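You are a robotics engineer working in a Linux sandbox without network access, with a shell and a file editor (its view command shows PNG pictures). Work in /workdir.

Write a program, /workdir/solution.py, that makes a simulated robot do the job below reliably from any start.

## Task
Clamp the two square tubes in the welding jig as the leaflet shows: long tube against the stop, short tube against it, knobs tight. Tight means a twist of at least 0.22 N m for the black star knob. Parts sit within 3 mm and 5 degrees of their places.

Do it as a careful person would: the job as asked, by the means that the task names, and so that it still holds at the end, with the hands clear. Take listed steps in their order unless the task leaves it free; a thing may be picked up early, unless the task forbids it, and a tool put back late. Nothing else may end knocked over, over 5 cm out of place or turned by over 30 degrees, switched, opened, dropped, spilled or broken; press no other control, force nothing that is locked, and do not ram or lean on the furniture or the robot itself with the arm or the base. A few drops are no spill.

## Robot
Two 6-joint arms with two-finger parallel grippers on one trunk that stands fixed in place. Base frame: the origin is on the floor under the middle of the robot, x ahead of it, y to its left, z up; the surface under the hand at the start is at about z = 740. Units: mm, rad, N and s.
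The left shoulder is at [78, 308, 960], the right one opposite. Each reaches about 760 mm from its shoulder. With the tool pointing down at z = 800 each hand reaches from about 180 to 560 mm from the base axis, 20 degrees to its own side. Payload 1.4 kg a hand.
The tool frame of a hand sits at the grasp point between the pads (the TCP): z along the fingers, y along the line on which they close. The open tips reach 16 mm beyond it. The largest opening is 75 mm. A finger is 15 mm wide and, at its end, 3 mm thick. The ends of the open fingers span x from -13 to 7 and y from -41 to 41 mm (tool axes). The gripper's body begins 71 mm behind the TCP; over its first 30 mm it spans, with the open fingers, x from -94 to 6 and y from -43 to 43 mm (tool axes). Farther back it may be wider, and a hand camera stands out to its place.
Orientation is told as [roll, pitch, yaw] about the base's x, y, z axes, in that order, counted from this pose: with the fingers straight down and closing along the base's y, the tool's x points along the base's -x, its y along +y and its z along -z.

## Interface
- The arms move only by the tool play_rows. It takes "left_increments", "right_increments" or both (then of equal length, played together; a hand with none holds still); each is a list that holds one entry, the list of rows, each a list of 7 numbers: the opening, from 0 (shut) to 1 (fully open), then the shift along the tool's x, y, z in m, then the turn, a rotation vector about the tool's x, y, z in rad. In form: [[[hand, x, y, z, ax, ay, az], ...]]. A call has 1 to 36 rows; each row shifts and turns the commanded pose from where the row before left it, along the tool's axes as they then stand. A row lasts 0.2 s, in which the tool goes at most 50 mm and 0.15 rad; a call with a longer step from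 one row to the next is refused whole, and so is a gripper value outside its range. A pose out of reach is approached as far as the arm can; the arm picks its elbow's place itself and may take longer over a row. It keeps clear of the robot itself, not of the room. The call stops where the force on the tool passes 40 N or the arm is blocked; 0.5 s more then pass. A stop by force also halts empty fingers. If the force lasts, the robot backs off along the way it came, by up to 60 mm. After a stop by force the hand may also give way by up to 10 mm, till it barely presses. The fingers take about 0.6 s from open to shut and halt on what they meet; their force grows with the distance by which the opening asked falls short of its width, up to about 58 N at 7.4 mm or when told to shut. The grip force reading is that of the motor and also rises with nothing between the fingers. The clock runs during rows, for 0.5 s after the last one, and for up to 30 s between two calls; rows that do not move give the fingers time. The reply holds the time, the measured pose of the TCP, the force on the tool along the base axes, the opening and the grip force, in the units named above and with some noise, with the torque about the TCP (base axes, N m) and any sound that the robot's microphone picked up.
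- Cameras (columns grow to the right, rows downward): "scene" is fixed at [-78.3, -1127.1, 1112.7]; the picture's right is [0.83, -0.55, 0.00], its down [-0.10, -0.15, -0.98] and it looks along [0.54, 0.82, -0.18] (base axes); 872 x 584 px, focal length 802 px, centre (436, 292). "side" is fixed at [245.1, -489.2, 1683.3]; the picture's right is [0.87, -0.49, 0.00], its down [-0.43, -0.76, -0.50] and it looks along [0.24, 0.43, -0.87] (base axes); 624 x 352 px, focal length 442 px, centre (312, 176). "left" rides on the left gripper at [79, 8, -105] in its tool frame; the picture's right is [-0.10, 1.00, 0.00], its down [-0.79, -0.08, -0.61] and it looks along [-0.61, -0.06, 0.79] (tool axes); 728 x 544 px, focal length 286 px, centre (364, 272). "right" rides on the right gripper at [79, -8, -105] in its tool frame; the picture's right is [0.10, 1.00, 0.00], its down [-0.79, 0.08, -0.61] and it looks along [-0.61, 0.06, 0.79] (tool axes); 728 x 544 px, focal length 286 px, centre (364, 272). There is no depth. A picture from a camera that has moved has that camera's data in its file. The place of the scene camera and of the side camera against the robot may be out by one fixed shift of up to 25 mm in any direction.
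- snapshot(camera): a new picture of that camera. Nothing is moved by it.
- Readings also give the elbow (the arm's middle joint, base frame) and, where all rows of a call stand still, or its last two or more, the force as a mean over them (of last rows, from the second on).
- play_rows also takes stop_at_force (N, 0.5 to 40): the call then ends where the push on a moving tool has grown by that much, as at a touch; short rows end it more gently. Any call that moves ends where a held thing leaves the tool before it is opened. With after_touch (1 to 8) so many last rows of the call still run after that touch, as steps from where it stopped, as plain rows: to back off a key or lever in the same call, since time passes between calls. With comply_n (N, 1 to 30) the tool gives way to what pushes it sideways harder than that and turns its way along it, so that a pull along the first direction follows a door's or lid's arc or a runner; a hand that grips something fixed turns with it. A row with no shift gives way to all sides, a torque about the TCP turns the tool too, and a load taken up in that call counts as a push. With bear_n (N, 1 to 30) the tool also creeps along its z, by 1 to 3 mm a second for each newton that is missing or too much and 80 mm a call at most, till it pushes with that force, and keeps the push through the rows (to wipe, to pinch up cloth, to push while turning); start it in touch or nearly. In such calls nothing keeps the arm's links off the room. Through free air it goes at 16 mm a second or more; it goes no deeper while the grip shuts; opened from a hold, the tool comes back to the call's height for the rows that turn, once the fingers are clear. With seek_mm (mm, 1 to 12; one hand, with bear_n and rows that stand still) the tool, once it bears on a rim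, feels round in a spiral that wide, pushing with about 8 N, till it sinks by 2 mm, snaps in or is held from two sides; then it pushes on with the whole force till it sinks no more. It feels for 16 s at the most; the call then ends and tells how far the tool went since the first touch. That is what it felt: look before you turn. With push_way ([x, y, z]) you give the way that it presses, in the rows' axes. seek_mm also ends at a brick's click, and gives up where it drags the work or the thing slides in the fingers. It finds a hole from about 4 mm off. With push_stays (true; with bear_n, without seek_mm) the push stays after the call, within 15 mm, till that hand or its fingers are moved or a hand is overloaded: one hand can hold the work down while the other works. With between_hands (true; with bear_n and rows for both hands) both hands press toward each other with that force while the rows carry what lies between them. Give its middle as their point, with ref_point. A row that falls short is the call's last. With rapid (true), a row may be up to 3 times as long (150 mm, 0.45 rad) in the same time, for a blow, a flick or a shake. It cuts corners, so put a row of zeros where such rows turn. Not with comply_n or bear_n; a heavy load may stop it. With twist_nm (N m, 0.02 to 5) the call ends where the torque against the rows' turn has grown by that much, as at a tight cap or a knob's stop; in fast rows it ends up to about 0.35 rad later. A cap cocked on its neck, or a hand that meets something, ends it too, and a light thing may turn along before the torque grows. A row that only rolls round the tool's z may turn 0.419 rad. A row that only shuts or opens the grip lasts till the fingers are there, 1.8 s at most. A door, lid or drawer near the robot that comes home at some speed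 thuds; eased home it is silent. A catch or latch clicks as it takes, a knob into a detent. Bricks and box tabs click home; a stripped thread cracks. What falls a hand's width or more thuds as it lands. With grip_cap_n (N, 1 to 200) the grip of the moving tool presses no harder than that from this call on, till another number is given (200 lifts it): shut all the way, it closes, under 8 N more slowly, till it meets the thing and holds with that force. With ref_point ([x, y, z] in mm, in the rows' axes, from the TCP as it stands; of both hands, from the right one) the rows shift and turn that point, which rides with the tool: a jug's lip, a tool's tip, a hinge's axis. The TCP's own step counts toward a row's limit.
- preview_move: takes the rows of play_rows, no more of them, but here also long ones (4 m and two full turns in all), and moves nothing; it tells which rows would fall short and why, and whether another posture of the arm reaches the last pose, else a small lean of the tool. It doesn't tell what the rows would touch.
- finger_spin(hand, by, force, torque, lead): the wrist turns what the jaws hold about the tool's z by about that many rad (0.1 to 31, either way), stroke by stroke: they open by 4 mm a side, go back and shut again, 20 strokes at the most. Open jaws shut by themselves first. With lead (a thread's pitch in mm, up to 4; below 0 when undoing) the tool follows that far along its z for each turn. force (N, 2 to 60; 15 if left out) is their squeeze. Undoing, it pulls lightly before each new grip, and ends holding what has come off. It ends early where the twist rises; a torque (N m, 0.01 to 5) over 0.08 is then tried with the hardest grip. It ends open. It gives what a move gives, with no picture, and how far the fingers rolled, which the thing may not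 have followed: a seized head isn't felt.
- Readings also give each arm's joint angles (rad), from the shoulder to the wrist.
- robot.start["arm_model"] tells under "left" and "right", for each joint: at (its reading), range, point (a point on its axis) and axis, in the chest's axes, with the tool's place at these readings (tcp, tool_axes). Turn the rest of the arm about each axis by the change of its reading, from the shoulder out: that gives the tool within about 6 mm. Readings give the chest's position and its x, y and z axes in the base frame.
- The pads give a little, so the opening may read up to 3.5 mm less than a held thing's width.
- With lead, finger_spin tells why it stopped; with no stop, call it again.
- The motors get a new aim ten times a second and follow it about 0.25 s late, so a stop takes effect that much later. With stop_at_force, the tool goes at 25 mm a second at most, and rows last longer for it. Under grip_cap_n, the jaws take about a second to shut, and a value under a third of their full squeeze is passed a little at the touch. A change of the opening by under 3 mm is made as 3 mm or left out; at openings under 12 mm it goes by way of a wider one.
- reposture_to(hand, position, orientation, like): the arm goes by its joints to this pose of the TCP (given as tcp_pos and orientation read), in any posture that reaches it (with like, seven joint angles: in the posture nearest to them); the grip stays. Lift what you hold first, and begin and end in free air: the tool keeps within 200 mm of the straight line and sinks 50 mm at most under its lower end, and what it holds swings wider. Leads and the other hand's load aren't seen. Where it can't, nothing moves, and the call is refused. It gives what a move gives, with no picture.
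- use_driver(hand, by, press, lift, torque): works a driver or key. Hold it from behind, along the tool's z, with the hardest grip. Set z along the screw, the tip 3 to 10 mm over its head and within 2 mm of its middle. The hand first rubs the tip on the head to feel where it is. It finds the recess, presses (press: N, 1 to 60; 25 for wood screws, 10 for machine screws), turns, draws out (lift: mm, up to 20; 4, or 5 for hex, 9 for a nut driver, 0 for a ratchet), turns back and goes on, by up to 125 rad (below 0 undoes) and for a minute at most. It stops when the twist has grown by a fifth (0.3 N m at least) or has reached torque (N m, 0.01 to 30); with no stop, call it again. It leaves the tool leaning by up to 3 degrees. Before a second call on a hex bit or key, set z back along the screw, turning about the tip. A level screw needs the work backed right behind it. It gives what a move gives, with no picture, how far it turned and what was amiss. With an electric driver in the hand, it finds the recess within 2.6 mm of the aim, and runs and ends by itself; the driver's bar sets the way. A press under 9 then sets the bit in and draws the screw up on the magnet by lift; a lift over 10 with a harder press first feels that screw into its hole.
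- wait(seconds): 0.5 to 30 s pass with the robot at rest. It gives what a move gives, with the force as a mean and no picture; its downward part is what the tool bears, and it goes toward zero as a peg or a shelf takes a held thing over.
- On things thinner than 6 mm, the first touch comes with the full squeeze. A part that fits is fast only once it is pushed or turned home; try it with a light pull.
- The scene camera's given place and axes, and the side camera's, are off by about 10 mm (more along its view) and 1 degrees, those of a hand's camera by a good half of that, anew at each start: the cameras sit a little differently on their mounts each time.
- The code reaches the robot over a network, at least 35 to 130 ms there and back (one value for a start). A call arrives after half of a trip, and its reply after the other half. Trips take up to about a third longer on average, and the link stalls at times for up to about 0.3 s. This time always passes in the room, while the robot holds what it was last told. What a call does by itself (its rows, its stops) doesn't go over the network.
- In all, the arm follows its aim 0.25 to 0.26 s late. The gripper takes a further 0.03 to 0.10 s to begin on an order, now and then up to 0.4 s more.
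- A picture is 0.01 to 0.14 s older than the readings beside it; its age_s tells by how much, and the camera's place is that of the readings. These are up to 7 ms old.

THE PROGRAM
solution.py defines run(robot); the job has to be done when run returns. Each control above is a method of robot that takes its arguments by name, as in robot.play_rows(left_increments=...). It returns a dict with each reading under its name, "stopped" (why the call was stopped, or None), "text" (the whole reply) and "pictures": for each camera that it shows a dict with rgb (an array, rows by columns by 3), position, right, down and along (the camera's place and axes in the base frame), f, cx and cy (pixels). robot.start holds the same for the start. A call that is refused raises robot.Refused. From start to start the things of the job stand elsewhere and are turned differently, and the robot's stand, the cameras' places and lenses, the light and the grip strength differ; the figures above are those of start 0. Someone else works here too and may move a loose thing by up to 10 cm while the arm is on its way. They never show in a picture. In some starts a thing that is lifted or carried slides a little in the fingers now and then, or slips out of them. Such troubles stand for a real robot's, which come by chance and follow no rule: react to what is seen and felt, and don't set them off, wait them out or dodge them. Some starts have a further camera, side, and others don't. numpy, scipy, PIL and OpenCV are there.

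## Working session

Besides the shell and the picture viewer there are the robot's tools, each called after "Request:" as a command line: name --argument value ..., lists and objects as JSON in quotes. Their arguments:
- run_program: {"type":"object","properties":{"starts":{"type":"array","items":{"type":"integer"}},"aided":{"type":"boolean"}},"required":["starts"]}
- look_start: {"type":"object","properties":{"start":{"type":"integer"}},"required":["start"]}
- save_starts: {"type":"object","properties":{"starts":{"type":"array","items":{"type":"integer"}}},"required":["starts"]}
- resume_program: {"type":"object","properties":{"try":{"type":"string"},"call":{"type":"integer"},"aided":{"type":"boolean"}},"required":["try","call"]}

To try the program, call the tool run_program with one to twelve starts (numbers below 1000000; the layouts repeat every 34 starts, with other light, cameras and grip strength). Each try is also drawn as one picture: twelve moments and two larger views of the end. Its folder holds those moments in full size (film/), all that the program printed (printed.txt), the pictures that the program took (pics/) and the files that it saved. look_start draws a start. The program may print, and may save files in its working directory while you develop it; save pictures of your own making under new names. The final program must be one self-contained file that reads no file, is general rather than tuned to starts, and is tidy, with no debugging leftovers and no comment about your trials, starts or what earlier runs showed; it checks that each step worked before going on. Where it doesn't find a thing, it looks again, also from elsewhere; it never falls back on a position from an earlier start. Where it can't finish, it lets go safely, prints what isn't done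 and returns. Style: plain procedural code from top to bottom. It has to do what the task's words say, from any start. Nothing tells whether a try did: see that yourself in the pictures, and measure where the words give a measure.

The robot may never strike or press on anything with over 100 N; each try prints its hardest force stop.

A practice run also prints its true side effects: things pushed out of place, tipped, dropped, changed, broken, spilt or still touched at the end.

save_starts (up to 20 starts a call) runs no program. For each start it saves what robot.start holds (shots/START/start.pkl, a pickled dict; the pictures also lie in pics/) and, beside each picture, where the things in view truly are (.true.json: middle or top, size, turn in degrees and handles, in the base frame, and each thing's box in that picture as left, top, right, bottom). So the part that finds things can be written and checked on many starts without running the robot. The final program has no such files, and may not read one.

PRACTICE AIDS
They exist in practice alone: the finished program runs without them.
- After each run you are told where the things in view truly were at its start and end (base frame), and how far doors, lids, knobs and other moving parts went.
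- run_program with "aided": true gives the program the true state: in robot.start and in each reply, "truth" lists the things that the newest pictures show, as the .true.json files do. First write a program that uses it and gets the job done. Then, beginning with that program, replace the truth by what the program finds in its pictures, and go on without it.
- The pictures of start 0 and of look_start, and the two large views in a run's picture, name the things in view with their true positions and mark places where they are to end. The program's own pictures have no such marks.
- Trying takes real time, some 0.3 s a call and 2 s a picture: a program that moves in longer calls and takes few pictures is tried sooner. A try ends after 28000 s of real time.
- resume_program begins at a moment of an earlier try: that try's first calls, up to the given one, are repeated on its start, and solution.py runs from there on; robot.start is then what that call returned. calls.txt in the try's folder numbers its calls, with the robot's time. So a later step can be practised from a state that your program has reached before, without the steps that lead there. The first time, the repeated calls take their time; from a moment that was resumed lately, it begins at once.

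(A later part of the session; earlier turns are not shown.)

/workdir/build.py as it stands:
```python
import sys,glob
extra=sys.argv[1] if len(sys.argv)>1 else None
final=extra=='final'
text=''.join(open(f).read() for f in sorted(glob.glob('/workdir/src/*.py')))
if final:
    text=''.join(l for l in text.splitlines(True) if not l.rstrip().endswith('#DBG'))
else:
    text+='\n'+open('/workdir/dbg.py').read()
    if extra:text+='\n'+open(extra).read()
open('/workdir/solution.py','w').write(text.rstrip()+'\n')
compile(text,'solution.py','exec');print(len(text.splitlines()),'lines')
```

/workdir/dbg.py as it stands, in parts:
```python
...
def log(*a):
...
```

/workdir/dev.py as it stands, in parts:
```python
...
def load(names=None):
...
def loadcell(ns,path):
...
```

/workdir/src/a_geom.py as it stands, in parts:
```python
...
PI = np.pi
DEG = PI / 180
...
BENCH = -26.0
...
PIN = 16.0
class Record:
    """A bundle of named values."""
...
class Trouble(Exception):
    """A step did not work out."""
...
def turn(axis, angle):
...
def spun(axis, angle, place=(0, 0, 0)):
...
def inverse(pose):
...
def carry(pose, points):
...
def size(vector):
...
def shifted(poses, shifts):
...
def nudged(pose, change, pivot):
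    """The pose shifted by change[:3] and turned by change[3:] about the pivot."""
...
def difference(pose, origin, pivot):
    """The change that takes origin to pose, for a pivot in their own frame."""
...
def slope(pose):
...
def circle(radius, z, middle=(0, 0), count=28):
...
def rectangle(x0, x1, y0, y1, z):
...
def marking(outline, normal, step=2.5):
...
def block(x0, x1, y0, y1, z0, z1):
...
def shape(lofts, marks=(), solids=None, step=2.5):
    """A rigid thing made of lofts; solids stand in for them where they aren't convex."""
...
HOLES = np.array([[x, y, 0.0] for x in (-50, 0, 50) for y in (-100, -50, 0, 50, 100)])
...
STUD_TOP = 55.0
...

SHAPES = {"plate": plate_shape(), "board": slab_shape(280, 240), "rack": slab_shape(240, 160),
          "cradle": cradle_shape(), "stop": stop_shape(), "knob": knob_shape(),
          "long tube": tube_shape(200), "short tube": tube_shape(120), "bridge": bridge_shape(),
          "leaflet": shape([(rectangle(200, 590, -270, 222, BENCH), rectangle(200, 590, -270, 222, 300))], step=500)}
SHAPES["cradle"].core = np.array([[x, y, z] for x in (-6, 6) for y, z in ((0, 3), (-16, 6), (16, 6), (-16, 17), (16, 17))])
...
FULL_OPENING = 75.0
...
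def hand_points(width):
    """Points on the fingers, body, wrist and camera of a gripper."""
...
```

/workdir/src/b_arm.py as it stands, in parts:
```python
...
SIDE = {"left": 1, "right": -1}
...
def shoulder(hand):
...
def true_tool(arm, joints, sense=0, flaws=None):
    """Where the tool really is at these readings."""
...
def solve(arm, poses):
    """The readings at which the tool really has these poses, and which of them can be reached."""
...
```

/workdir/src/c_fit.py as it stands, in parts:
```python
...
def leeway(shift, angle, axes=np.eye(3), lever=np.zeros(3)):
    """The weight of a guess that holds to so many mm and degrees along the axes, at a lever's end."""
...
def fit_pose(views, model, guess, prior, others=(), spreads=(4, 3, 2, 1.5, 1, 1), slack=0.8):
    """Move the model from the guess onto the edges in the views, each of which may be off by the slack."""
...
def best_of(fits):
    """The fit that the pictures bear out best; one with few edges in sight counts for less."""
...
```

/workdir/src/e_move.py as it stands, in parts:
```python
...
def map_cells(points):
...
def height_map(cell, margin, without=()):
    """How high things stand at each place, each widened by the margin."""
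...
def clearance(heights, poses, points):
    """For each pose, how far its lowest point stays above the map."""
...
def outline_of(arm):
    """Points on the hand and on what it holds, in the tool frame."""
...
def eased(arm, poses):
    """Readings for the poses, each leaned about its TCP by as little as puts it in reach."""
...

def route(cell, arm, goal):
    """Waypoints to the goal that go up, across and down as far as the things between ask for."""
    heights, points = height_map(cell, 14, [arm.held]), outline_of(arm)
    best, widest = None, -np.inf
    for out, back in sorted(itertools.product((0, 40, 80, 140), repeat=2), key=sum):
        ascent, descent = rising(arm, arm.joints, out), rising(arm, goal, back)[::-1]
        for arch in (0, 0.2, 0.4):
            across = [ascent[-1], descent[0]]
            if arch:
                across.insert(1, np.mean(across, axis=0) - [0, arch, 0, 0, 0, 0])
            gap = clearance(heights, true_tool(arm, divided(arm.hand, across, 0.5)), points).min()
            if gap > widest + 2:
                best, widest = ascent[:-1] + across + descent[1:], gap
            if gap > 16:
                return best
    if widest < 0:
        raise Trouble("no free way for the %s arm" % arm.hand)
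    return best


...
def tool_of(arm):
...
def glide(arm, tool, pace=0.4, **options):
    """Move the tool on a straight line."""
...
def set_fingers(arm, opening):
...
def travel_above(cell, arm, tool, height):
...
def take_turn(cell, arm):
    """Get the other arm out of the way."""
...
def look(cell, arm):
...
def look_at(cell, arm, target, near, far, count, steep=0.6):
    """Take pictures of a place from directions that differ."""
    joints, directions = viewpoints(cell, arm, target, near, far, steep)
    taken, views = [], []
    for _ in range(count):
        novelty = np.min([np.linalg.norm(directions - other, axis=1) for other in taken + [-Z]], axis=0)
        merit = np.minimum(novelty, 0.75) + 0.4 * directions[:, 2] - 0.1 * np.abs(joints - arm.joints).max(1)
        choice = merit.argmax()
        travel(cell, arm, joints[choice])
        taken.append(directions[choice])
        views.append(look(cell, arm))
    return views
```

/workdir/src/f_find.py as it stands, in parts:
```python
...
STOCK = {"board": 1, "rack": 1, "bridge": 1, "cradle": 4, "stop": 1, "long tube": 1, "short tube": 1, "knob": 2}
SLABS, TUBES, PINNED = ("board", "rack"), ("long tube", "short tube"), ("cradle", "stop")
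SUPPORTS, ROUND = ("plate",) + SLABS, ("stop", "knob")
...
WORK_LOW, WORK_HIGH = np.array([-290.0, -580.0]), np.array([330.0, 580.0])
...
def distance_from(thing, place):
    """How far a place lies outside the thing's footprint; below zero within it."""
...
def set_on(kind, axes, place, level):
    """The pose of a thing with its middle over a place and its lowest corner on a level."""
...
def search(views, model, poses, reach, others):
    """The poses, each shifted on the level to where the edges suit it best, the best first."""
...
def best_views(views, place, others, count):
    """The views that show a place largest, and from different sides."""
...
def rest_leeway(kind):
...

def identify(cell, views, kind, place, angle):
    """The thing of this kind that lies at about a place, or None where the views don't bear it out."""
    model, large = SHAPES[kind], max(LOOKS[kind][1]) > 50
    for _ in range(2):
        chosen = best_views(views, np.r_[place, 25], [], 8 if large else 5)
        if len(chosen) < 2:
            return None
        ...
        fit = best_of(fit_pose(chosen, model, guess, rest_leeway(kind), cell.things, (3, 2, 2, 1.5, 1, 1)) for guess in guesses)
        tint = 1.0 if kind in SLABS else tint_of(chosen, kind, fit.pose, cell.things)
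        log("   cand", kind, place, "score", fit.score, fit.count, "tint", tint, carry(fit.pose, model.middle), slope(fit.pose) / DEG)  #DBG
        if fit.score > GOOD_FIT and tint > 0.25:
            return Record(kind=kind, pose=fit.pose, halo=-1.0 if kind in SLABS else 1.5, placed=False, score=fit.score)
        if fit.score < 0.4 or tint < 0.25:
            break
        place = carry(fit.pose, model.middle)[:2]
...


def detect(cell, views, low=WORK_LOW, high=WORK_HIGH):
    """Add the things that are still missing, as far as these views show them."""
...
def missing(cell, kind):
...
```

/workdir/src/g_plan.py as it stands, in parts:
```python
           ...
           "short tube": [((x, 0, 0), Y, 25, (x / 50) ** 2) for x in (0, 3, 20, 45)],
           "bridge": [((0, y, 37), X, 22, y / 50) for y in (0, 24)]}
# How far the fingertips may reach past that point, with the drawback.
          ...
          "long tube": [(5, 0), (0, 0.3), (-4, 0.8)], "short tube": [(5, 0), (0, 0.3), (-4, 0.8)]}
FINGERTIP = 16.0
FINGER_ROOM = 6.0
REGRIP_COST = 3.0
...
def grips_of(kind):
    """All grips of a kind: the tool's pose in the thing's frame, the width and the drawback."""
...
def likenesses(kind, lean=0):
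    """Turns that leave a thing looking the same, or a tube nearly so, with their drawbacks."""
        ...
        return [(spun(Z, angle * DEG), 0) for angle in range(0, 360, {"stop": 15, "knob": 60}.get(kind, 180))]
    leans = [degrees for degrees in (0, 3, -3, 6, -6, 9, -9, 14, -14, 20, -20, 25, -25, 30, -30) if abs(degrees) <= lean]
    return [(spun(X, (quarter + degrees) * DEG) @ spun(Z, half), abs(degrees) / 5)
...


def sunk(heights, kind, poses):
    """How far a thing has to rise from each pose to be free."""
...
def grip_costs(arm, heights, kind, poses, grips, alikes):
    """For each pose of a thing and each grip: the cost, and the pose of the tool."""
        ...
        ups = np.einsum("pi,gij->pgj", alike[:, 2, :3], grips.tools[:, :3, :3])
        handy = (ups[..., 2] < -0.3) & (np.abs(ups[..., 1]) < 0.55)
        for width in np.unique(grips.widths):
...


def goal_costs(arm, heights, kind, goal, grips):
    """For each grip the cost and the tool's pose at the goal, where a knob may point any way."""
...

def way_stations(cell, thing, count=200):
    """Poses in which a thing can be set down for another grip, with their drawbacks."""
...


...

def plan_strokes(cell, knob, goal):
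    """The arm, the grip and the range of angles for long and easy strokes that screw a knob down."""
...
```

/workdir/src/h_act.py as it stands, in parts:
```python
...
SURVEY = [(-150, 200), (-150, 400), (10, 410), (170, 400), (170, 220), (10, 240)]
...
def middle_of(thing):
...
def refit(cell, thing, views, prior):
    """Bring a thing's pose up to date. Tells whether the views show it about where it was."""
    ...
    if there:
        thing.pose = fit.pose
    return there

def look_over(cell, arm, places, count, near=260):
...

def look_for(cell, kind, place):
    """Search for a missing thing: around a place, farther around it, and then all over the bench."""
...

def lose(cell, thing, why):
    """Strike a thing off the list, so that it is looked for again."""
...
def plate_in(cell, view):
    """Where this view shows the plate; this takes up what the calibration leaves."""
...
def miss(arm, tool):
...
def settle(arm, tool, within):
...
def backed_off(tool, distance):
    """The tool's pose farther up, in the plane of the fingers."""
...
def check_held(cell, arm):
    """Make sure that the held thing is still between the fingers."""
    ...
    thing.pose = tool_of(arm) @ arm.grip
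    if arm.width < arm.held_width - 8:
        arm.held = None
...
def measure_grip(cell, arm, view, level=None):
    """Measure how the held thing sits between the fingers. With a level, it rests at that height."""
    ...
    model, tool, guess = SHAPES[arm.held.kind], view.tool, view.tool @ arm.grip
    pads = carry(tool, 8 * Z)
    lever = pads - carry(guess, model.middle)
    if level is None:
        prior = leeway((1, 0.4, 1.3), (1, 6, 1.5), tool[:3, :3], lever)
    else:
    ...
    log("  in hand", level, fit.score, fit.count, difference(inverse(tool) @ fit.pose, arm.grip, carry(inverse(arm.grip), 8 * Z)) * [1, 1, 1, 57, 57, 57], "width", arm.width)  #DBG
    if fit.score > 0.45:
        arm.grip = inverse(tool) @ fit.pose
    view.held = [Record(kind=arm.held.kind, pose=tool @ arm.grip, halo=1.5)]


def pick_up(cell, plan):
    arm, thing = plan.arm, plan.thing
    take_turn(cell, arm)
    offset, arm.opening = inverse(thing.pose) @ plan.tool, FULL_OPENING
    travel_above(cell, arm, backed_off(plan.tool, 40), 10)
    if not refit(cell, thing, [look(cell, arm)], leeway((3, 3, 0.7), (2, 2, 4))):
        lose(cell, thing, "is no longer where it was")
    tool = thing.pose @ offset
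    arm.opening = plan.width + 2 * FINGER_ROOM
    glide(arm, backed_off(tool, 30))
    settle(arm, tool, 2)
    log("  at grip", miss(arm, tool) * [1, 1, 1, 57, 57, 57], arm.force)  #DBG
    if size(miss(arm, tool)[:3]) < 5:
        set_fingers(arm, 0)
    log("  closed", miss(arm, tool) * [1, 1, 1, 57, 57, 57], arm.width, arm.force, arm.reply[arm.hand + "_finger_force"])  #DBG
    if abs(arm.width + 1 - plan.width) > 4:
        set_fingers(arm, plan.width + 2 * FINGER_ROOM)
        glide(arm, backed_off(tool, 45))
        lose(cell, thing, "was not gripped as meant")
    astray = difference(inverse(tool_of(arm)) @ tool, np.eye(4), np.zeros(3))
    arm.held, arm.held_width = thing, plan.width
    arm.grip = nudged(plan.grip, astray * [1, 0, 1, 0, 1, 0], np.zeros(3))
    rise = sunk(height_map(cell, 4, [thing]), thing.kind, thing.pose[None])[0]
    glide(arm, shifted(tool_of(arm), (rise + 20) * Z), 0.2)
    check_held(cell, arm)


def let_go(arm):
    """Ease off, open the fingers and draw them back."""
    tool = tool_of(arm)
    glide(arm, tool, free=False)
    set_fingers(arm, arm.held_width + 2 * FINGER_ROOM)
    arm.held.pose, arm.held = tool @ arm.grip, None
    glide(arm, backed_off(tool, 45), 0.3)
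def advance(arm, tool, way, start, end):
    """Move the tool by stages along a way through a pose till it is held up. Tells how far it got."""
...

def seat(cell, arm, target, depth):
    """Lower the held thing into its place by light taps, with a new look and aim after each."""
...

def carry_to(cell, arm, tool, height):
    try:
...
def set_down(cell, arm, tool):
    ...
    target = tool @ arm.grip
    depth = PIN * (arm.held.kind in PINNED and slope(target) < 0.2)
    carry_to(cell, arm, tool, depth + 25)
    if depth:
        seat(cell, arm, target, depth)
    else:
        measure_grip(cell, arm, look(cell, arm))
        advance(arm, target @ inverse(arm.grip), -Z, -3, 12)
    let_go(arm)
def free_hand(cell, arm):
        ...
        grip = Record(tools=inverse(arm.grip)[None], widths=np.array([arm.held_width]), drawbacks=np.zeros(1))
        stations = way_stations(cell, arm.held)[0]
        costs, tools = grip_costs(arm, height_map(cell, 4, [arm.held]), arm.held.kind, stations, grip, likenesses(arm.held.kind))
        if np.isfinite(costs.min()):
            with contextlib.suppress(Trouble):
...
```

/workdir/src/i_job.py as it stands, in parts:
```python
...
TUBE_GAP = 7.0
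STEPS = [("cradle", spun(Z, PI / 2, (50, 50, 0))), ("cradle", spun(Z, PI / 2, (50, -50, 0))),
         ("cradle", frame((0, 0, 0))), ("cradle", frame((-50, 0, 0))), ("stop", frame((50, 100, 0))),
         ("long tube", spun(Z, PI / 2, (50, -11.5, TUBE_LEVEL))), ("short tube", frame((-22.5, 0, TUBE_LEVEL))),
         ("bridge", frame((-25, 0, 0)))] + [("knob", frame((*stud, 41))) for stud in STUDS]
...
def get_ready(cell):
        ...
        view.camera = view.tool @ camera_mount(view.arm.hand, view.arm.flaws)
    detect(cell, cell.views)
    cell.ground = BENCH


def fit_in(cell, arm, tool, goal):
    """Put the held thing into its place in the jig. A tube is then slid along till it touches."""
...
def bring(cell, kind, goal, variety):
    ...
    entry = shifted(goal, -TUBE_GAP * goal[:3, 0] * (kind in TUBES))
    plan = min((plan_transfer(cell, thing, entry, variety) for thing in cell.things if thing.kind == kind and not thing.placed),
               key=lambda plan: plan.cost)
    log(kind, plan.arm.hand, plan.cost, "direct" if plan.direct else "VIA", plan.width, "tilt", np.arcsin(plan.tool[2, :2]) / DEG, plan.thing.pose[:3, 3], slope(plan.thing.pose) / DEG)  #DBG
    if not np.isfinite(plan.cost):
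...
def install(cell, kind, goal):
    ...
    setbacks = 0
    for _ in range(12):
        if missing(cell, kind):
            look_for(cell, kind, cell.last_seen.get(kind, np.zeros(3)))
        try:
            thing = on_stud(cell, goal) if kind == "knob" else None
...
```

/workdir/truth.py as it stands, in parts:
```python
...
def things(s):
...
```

```bash
cd /workdir && python3 - <<'E'
def sub(f,a,b,n=1):
    s=open(f).read();assert a in s,(f,a);open(f,'w').write(s.replace(a,b,n))
# leaflet as a slope
sub('src/a_geom.py','''SHAPES = {"plate"''','''def leaflet_shape():
    """The room behind the plate in which the leaflet leans, as a flight of steps."""
    steps = [block(235 + 25 * k, 600, -255, min(222 + 10 * k, 260), BENCH, BENCH + 40 * (k + 1)) for k in range(8)]
    return shape([], [marking(rectangle(235, 600, -255, 222, BENCH), Z, 500)], steps)


SHAPES = {"plate"''')
sub('src/a_geom.py','''"leaflet": shape([(rectangle(200, 590, -270, 222, BENCH), rectangle(200, 590, -270, 222, 300))], step=500)}''','''"leaflet": leaflet_shape()}''')
# route with a smaller margin where the wide one fails
sub('src/e_move.py','def route(cell, arm, goal):','def route(cell, arm, goal, margin=14):')
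sub('src/e_move.py','heights, points = height_map(cell, 14, [arm.held]), outline_of(arm)','heights, points = height_map(cell, margin, [arm.held]), outline_of(arm)')
sub('src/e_move.py','''    if widest < 0:
''','''    if widest < 0 and margin > 4:
        return route(cell, arm, goal, 4)
    if widest < 0:
''')
# planner
s=open('src/g_plan.py').read()
s=s.replace('''"bridge": [((0, y, 37), X, 22, y / 50) for y in (0, 24)]}''','''"bridge": [((0, y, 37), X, 22, y / 50) for y in (0, 24)] + [((0, 68.25, 8), Y, 7.5, 8)]}''')
s=s.replace("leans = [degrees for degrees in (0, 3, -3, 6, -6, 9, -9, 14, -14, 20, -20, 25, -25, 30, -30) if abs(degrees) <= lean]","leans = [degrees for degrees in (0, 3, -3, 6, -6, 9, -9) if abs(degrees) <= lean]")
i=s.index('def way_stations');j=s.index('def plan_strokes')
s=s[:i]+'''def pick_costs(arm, heights, thing, grips):
    """For each grip the cost and the tool's pose. Far off, the tool may lean and right the thing as it shuts."""
    costs, tools = grip_costs(arm, heights, thing.kind, thing.pose[None], grips, likenesses(thing.kind))
    for degrees in (8, -8, 16, -16, 24, -24, 32, -32) if costs.min() > 3 else ():
        lean = nudged(np.eye(4), np.r_[0, 0, 0, degrees * DEG * X], PADS)
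        leaned = Record(tools=grips.tools @ lean, widths=grips.widths + abs(degrees) // 4, drawbacks=2 * grips.drawbacks)
        new, tried = grip_costs(arm, heights, thing.kind, thing.pose[None], leaned, likenesses(thing.kind))
        better = new + abs(degrees) / 4 < costs
        costs[better], tools[better] = new[better] + abs(degrees) / 4, tried[better]
    return costs[0], tools[0].astype(float)


def way_stations(cell, thing, count=200):
    """Poses in which a thing can be set down for another grip, with their drawbacks."""
    kind, draw = thing.kind, cell.random.uniform
    heights = height_map(cell, 12, [thing])
    floor = cv2.erode(heights, np.ones((21, 21)))
    rests = [turn(axis, degrees * DEG) for axis, degrees in STATION_RESTS.get(kind, [(X, 0)])]
    if all(size(rest[2] - thing.lay[2]) > 0.3 for rest in rests) and kind not in TUBES:
        rests.append(thing.lay)
    stations = []
    if kind in PINNED:
        holes = [hole for hole in HOLES if heights[tuple(map_cells(hole))] < 1]
        stations = [(spun(Z, angle, hole), 0) for hole in holes for angle in np.arange(0, PI, PI / 6 if kind == "cradle" else PI)]
    for attempt in range(30 * count):
        rest, place = rests[attempt % len(rests)], np.array([draw(-170, 170), draw(-420, 420)])
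        pose = set_on(kind, turn(Z, draw(-PI, PI)) @ rest, place, heights[tuple(map_cells(place))])
        under = tuple(map_cells(carry(pose, SHAPES[kind].edges[::4, :3])).T)
        if heights[under].max() - floor[under].min() < 1.5 and heights[under].max() < -4:
            stations.append((pose, float(kind in PINNED or slope(pose) > 0.3) + size(place) / 600))
            if len(stations) >= count:
                break
    return tuple(map(np.array, zip(*stations)))


def plan_transfer(cell, thing, goal, variety):
    """The first stage of the cheapest way to the goal: the arm, its grip and where it puts the thing."""
    kind, grips, heights = thing.kind, grips_of(thing.kind), height_map(cell, 4, [thing])
    thing.lay = thing.pose[:3, :3]
    picks, tools = map(np.array, zip(*[pick_costs(arm, heights, thing, grips) for arm in cell.arms]))
    picks += [[0.3 * (arm is not cell.working)] for arm in cell.arms] + variety * cell.random.random(picks.shape)
    direct, arrivals = map(np.array, zip(*[goal_costs(arm, heights, kind, goal, grips) for arm in cell.arms]))
    onward = direct
    if np.isfinite(picks.min() + direct.min()) and (picks + direct).min() > picks.min() + direct.min() + REGRIP_COST:
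        stations, drawbacks = way_stations(cell, thing)
        halts, stays = map(np.array, zip(*[grip_costs(arm, heights, kind, stations, grips, likenesses(kind)) for arm in cell.arms]))
        for _ in range(4):
            remaining = (halts + onward[:, None]).min((0, 2)) + drawbacks + REGRIP_COST
            onward = np.minimum(direct, (halts + remaining[:, None]).min(1))
    totals = picks + onward
    hand, grip = np.unravel_index(totals.argmin(), totals.shape)
    plan = Record(thing=thing, arm=cell.arms[hand], cost=totals[hand, grip], direct=direct[hand, grip] <= onward[hand, grip],
                  tool=tools[hand, grip], grip=inverse(grips.tools[grip]), width=grips.widths[grip])
    arrival = arrivals[hand, grip] if plan.direct else stays[hand, (halts[hand, :, grip] + remaining).argmin(), grip]
    plan.target = arrival @ plan.grip
    return plan


'''+s[j:]
s=s.replace('''FINGERTIP = 16.0
''','''STATION_RESTS = {"cradle": [(Y, 90)], "stop": [(X, 90)], "knob": [(X, 0), (X, 90)]}
FINGERTIP, PADS = 16.0, 9 * Z
''')
open('src/g_plan.py','w').write(s)

s=open('src/h_act.py').read()
i=s.index('def look_for');j=s.index('def lose')
s=s[:i]+'''def look_for(cell, kind):
    """Search for a missing thing: around where it was last, farther around, and then all over the bench."""
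    place, anywhere = cell.last_seen.get(kind, np.zeros(3)), np.array(SURVEY + [(0, 70), (-160, 40), (150, 70)])
    arms = sorted(cell.arms, key=lambda arm: size(carry(arm.base, shoulder(arm.hand))[:2] - place[:2]))
    rounds = [([(arm, anywhere * [1, SIDE[arm.hand]], 3, 230) for arm in arms], 1000)]
    if kind in cell.last_seen:
        rounds[:0] = [([(arms[0], [place[:2]], 4, 200)], 150), ([(arms[0], circle(100, 0, place, 5)[:, :2], 2, 220)], 260)]
    views, cell.ground = [], STUD_TOP
    for tours, reach in rounds:
        if missing(cell, kind):
            views += [view for tour in tours for view in look_over(cell, *tour)]
            review(cell, views, place, reach)
    cell.ground = BENCH


def review(cell, views, place, reach):
    """Check the loose things within reach of a place against new views, and add those that turn up."""
    gone = []
    for thing in cell.things:
        chosen = best_views(views, middle_of(thing), [], 5)
        if not thing.placed and size((middle_of(thing) - place)[:2]) < reach and len(chosen) > 2:
            gone += [] if refit(cell, thing, chosen, rest_leeway(thing.kind)) else [thing]
    cell.things = [thing for thing in cell.things if thing not in gone]
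    cell.last_seen.update({thing.kind: middle_of(thing) for thing in gone})
    detect(cell, views, np.maximum(place[:2] - reach, WORK_LOW), np.minimum(place[:2] + reach, WORK_HIGH))
    cell.things += [thing for thing in gone if thing.kind in SLABS and missing(cell, thing.kind)]


'''+s[j:]
s=s.replace('if arm.width < arm.held_width - 8:','if arm.width < 0.5 * arm.held_width:')
s=s.replace('''    pads = carry(tool, 8 * Z)
''','''    pads, view.held = carry(tool, PADS), []
''')
s=s.replace('leeway((1, 0.4, 1.3), (1, 6, 1.5)','leeway((1.5, 0.4, 1.5), (1, 6, 1.5)')
s=s.replace('''    if fit.score > 0.45:
        arm.grip = inverse(tool) @ fit.pose
''','''    if fit.score < 0.3 and fit.count > 30 and level is None:
        raise Trouble("the %s sits oddly in the fingers" % arm.held.kind)
    if fit.score > 0.45:
        arm.grip = inverse(tool) @ fit.pose
''')
i=s.index('def pick_up');j=s.index('def let_go')
s=s[:i]+'''def pick_up(cell, plan):
    arm, thing = plan.arm, plan.thing
    take_turn(cell, arm)
    offset, arm.opening = inverse(thing.pose) @ plan.tool, FULL_OPENING
    travel_above(cell, arm, backed_off(plan.tool, 40), 10)
    if not refit(cell, thing, [look(cell, arm)], leeway((3, 3, 0.7), (2, 2, 4))):
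        lose(cell, thing, "is no longer where it was")
    tool = thing.pose @ offset
    askew = min((inverse(offset) @ likeness for likeness, _ in likenesses(thing.kind)), key=lambda grip: size(grip - plan.grip))
    slant = size(difference(askew, plan.grip, np.zeros(3))[3:])
    opening = arm.opening = plan.width + 15 * slant + 2 * FINGER_ROOM
    glide(arm, backed_off(tool, 30))
    settle(arm, tool, 2)
    log("  at grip", miss(arm, tool) * [1, 1, 1, 57, 57, 57], arm.force, "slant", slant / DEG)  #DBG
    if size(miss(arm, tool)[:3]) < 5:
        set_fingers(arm, 0)
    log("  closed", miss(arm, tool) * [1, 1, 1, 57, 57, 57], arm.width, arm.force, arm.reply[arm.hand + "_finger_force"])  #DBG
    if not plan.width - 5 < arm.width < plan.width + 4 + 15 * slant:
        set_fingers(arm, opening)
        glide(arm, backed_off(tool, 45))
        lose(cell, thing, "was not gripped as meant")
    astray = difference(inverse(tool_of(arm)) @ tool, np.eye(4), np.zeros(3))
    arm.held, arm.held_width = thing, plan.width
    arm.grip = nudged(plan.grip, astray * [1, 0, 1, 0, 1, 0], np.zeros(3))
    rise = sunk(height_map(cell, 4, [thing]), thing.kind, thing.pose[None])[0]
    glide(arm, shifted(tool_of(arm), (rise + 20) * Z), 0.2)
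    check_held(cell, arm)
    if slant > 0.05 and arm.width > plan.width + 1 and thing.kind != "knob":
        arm.grip, arm.held_width = askew, round(arm.width)
        raise Trouble("the %s is held askew" % thing.kind)


'''+s[j:]
i=s.index('def seat');j=s.index('def carry_to')
s=s[:i]+'''def has_room(cell, arm, tool):
    """Whether the hand can take this pose, give or take a little."""
    joints, reachable = eased(arm, tool[None])
    lean = size(difference(true_tool(arm, joints[0]), tool, np.zeros(3))[3:])
    gap = clearance(height_map(cell, 2, [arm.held]), tool[None], hand_points(arm.held_width))[0]
    return reachable[0] and lean < 4 * DEG and gap > -3


def seat(cell, arm, target, depth):
    """Lower the held thing into its place by light taps, with a new look and aim after each."""
    drift, level = np.zeros(3), None
    for tap in range(20):
        view = look(cell, arm)
        measure_grip(cell, arm, view)
        if not has_room(cell, arm, target @ inverse(arm.grip)):
            raise Trouble("the %s has shifted in the fingers" % arm.held.kind)
        plate = plate_in(cell, view)
        if level is not None:
            measure_grip(cell, arm, view, carry(plate, target[:3, 3])[2] + level)
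            log("  touch off", difference(view.tool @ arm.grip, plate @ target, np.zeros(3)) * [1, 1, 1, 57, 57, 57])  #DBG
        spiral = turn(Z, 2.4 * tap) @ X * 0.6 * max(tap - 3, 0) ** 0.5
        tool = shifted(plate @ target @ inverse(arm.grip), spiral - drift)
        glide(arm, shifted(tool, (depth + 5) * Z), 0.2, free=level is None)
        left = -advance(arm, tool, -Z, min(5 - depth, 4), 5)
        check_held(cell, arm)
        if left < depth - 5:
            log("  seated after", tap + 1, left)  #DBG
            return
        drift += 0.4 * (miss(arm, tool)[:3] - drift) * [1, 1, 0]
        level = depth if abs(left - depth) < 4 else None
        if level is None:
            glide(arm, shifted(tool_of(arm), 10 * Z), 0.2)
    raise Trouble("the %s doesn't go into its place" % arm.held.kind)


'''+s[j:]
s=s.replace('''    depth = PIN * (arm.held.kind in PINNED and slope(target) < 0.2)
    carry_to(cell, arm, tool, depth + 25)
    if depth:
        seat(cell, arm, target, depth)
    else:
        measure_grip(cell, arm, look(cell, arm))
''','''    in_hole = arm.held.kind in PINNED and np.linalg.norm(HOLES - target[:3, 3], axis=1).min() < 1
    carry_to(cell, arm, tool, 25 + PIN * in_hole)
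    if in_hole:
        seat(cell, arm, target, PIN)
    else:
        with contextlib.suppress(Trouble):
            measure_grip(cell, arm, look(cell, arm))
''')
s=s.replace('''        stations = way_stations(cell, arm.held)[0]
        costs, tools = grip_costs(arm, height_map(cell, 4, [arm.held]), arm.held.kind, stations, grip, likenesses(arm.held.kind))
''','''        stations, drawbacks = way_stations(cell, arm.held, 400)
        costs, tools = grip_costs(arm, height_map(cell, 4, [arm.held]), arm.held.kind, stations, grip, likenesses(arm.held.kind))
        costs = costs[:, 0] + np.where(drawbacks > 0, drawbacks, 5)
''')
open('src/h_act.py','w').write(s)

s=open('src/i_job.py').read()
s=s.replace('''    detect(cell, cell.views)
    cell.ground = BENCH
''','''    detect(cell, cell.views)
    cell.ground = BENCH
    for kind in [kind for kind in STOCK if missing(cell, kind)][:1]:
        look_for(cell, kind)
''')
s=s.replace('''    plan = min((plan_transfer(cell, thing, entry, variety) for thing in cell.things if thing.kind == kind and not thing.placed),
               key=lambda plan: plan.cost)
''','''    loose = [thing for thing in cell.things if thing.kind == kind and not thing.placed]
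    in_the_way = [thing for thing in loose if distance_from(cell.things[0], middle_of(thing)) < 0]
    plan = min((plan_transfer(cell, thing, entry, variety) for thing in in_the_way or loose), key=lambda plan: plan.cost)
''')
s=s.replace('''            look_for(cell, kind, cell.last_seen.get(kind, np.zeros(3)))
''','''            look_for(cell, kind)
        if all(thing.placed for thing in cell.things if thing.kind == kind):
            raise Trouble("the %s is not to be found" % kind)
''')
s=s.replace('''    for _ in range(12):
        if missing''','''    for _ in range(10):
        if missing''')
open('src/i_job.py','w').write(s)
E
cat > t15.py <<'E'
from dev import *
ns=load();globals().update(ns)
def ready(path):
    if os.path.exists(f'{path}/things.pkl'):
        c=loadcell(ns,f'{path}/cell.pkl')
        if os.path.exists(f'{path}/flaws.pkl'):
            for arm,f in zip(c.arms,pickle.load(open(f'{path}/flaws.pkl','rb'))):arm.flaws=f
        c.things=[Record(**t) for t in pickle.load(open(f'{path}/things.pkl','rb'))]
    else:c=loadcell(ns,min(glob.glob(f'{path}/state*.pkl'),key=lambda f:int(f.split('state')[-1][:-4])))
    return c
if __name__=='__main__':
  for path in sys.argv[1:]:
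    c=ready(path);print(path)
    for kind,goal in STEPS:
        t0=time.time();entry=shifted(goal,-TUBE_GAP*goal[:3,0]*(kind in TUBES))
        plans=[plan_transfer(c,t,entry,0) for t in c.things if t.kind==kind and not t.placed]
        p=min(plans,key=lambda p:p.cost)
        if time.time()-t0>5 or p.cost>4:print('  %-10s'%kind,'%.1fs'%(time.time()-t0),np.array([q.cost for q in plans]),p.arm.hand,'direct' if p.direct else 'VIA','w',p.width,'tilt %.0f lean %.0f'%(np.arcsin(p.tool[2,0])/DEG,np.arcsin(p.tool[2,1])/DEG),'slope %.0f'%(slope(p.thing.pose)/DEG),p.thing.pose[:3,3],flush=True)
        p.thing.pose=goal;p.thing.placed=True
        if kind=='knob':
            q=plan_strokes(c,p.thing,goal)
            if q.cost>2:print('   strokes',q.cost,q.arm.hand,q.start,q.end)
E
export OMP_NUM_THREADS=1 OPENBLAS_NUM_THREADS=1
(python3 t15.py runs/019_start0 runs/009_start39 runs/009_start62 > /tmp/a.txt 2>&1 &  python3 t15.py runs/009_start38 runs/009_start40 runs/009_start58 runs/009_start66 runs/009_start50 > /tmp/b.txt 2>&1; wait); cat /tmp/a.txt /tmp/b.txt
```

```text
runs/019_start0
  long tube  0.7s [inf] left direct w 25 tilt 0 lean 0 slope 1 [ 176.1  -306.31  -16.86]
  short tube 1.2s [5.11] right direct w 25 tilt -18 lean -7 slope 1 [  19.61 -300.25    1.09]
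runs/009_start39
  stop       39.0s [10.07] left VIA w 23 tilt -38 lean 1 slope 90 [136.75 301.23 -14.89]
  long tube  10.5s [12.04] right direct w 25 tilt -42 lean -1 slope 12 [ 145.01 -275.6    -5.25]
runs/009_start62
  stop       1.8s [11.11] left direct w 23 tilt -60 lean 8 slope 0 [252.03 256.98  -9.46]
  long tube  0.6s [4.55] right direct w 25 tilt -47 lean 6 slope 9 [ 133.76 -287.49   -1.33]
runs/009_start38
runs/009_start40
  stop       36.9s [10.03] left VIA w 23 tilt -38 lean 0 slope 90 [137.93 313.68 -15.75]
  long tube  0.5s [4.86] right direct w 25 tilt -35 lean -3 slope 8 [ 140.8  -310.89   -3.57]
runs/009_start58
  knob       15.4s [ 1.09 13.54] left direct w 31.5 tilt 8 lean -0 slope 1 [-214.43 -316.05  -26.17]
  knob       14.9s [13.3] left VIA w 35.4 tilt 29 lean -0 slope 179 [-229.91 -253.62    2.08]
runs/009_start66
runs/009_start50
```

```bash
cd /workdir && python3 - <<'E'
def sub(f,a,b,n=1):
    s=open(f).read();assert a in s,(f,a);open(f,'w').write(s.replace(a,b,n))
sub('src/f_find.py','def identify(','''def grounded(cell, kind, pose):
    """The pose raised or lowered by the little that it takes to rest on the bench, on a slab or in a hole."""
    heights = height_map(cell, 0, [thing for thing in cell.things if thing.kind not in SUPPORTS or kind in SLABS])
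    gaps = [clearance(heights, pose[None], points)[0] for points in (SHAPES[kind].edges[:, :3], np.zeros((1, 3)))]
    gap = gaps[1] if kind in PINNED and slope(pose) < 0.2 and gaps[0] < -10 else gaps[0]
    return shifted(pose, -gap * Z) if abs(gap) < 5 and kind not in SLABS else pose


def identify(''')
sub('src/f_find.py','Record(kind=kind, pose=fit.pose, halo=-1.0 if kind in SLABS else 1.5, placed=False, score=fit.score)','Record(kind=kind, pose=grounded(cell, kind, fit.pose), halo=-1.0 if kind in SLABS else 1.5, placed=False)')
sub('src/f_find.py','''        tint = 1.0 if kind in SLABS''','''        if large:
            guess = search(chosen, model, [fit.pose], 24, cell.things)[0]
            fit = best_of([fit, fit_pose(chosen, model, guess, rest_leeway(kind), cell.things, (3, 2, 2, 1.5, 1, 1))])
        tint = 1.0 if kind in SLABS''')
sub('src/g_plan.py','np.abs(ups[..., 1]) < 0.55','np.abs(ups[..., 1]) < 0.66')
sub('src/g_plan.py','(8, -8, 16, -16, 24, -24, 32, -32)','np.outer([8, 16, 22, 28, 34, 40], [1, -1]).ravel()')
sub('src/i_job.py','''    detect(cell, cell.views)
    cell.ground = BENCH
''','''    cell.ground = BENCH
    detect(cell, cell.views)
''')
sub('src/h_act.py','''    views, cell.ground = [], STUD_TOP
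    for tours, reach in rounds:
        if missing(cell, kind):
            views += [view for tour in tours for view in look_over(cell, *tour)]
            review(cell, views, place, reach)
    cell.ground = BENCH
''','''    views = []
    for tours, reach in rounds:
        if missing(cell, kind):
            cell.ground = STUD_TOP
            views += [view for tour in tours for view in look_over(cell, *tour)]
            cell.ground = BENCH
            review(cell, views, place, reach)
''')
sub('src/h_act.py','''        thing.pose = fit.pose
    return there''','''        thing.pose = grounded(cell, thing.kind, fit.pose)
    return there''')
sub('t15.py','''    return c
''','''    for t in c.things[2:]:t.pose=grounded(c,t.kind,t.pose)
    return c
''')
E
cat > t19.py <<'E'
from t15 import *
for path,kind,step in [('runs/019_start0','long tube',5),('runs/009_start39','long tube',5),('runs/009_start62','stop',4)]:
    c=ready(path);t=[t for t in c.things if t.kind==kind][0];t0=time.time();goal=STEPS[step][1]
    for th,(k,g) in zip([x for x in c.things if x.kind=='cradle'],STEPS):th.pose=g
    p=plan_transfer(c,t,shifted(goal,-TUBE_GAP*goal[:3,0]*(kind in TUBES)),0)
    print(kind,time.time()-t0,p.cost,p.arm.hand,p.direct,np.arcsin(p.tool[2,:2])/DEG,t.pose[:3,3],inverse(p.grip)[:3,3],solve(p.arm,p.tool[None])[0])
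c=loadcell(ns,'runs/019_start1/state199.pkl');t=[t for t in c.things if t.kind=='cradle' and not t.placed][0];t0=time.time()
p=plan_transfer(c,t,STEPS[3][1],0);print(time.time()-t0,p.cost,p.arm.hand,p.direct,p.width,np.arcsin(p.tool[2,:2])/DEG,t.pose,p.target)
E
python3 t19.py
```

```text
long tube 12.820375680923462 17.351543160307667 right True [-35.75  23.47] [ 176.1  -306.31  -12.84] [ 72.56   0.   -15.59] [[ 0.13  1.44  0.47  0.68 -0.48 -1.19]]
long tube 12.972551822662354 11.60619032282581 right True [-42.19  -1.14] [ 145.01 -275.6    -1.89] [72.56  0.   -9.96] [[0.06 1.23 0.79 0.6  0.52 0.77]]
stop 2.5787975788116455 11.926869058966272 left True [-59.92  10.84] [252.03 256.98  -9.99] [ 0.    9.16 34.13] [[ 0.04  1.47  0.51  0.07 -0.33 -0.38]]
4.206068754196167 9.788555763130919 left False 22 [-16.63  -8.4 ] [[  0.99   0.06  -0.1  116.64]
 [ -0.11   0.6   -0.79 204.95]
 [  0.01   0.79   0.61 -11.73]
 [  0.     0.     0.     1.  ]] [[ -0.87  -0.5    0.   -50.  ]
 [  0.5   -0.87   0.   100.  ]
 [  0.     0.     1.     0.  ]
 [  0.     0.     0.     1.  ]]
```

```bash
cd /workdir && sed -n '296,322p' runs/019_start22/calls.txt | awk '{printf "%s ",$2}'; python3 build.py
```

```text
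510.3 511.9 513.1 514.3 522.1 523.1 524.2 532.0 533.2 534.9 542.7 543.6 544.8 552.6 553.8 555.5 563.3 564.2 565.4 573.2 574.4 575.6 583.5 584.5 585.6 593.4 594.6 1838 lines
```

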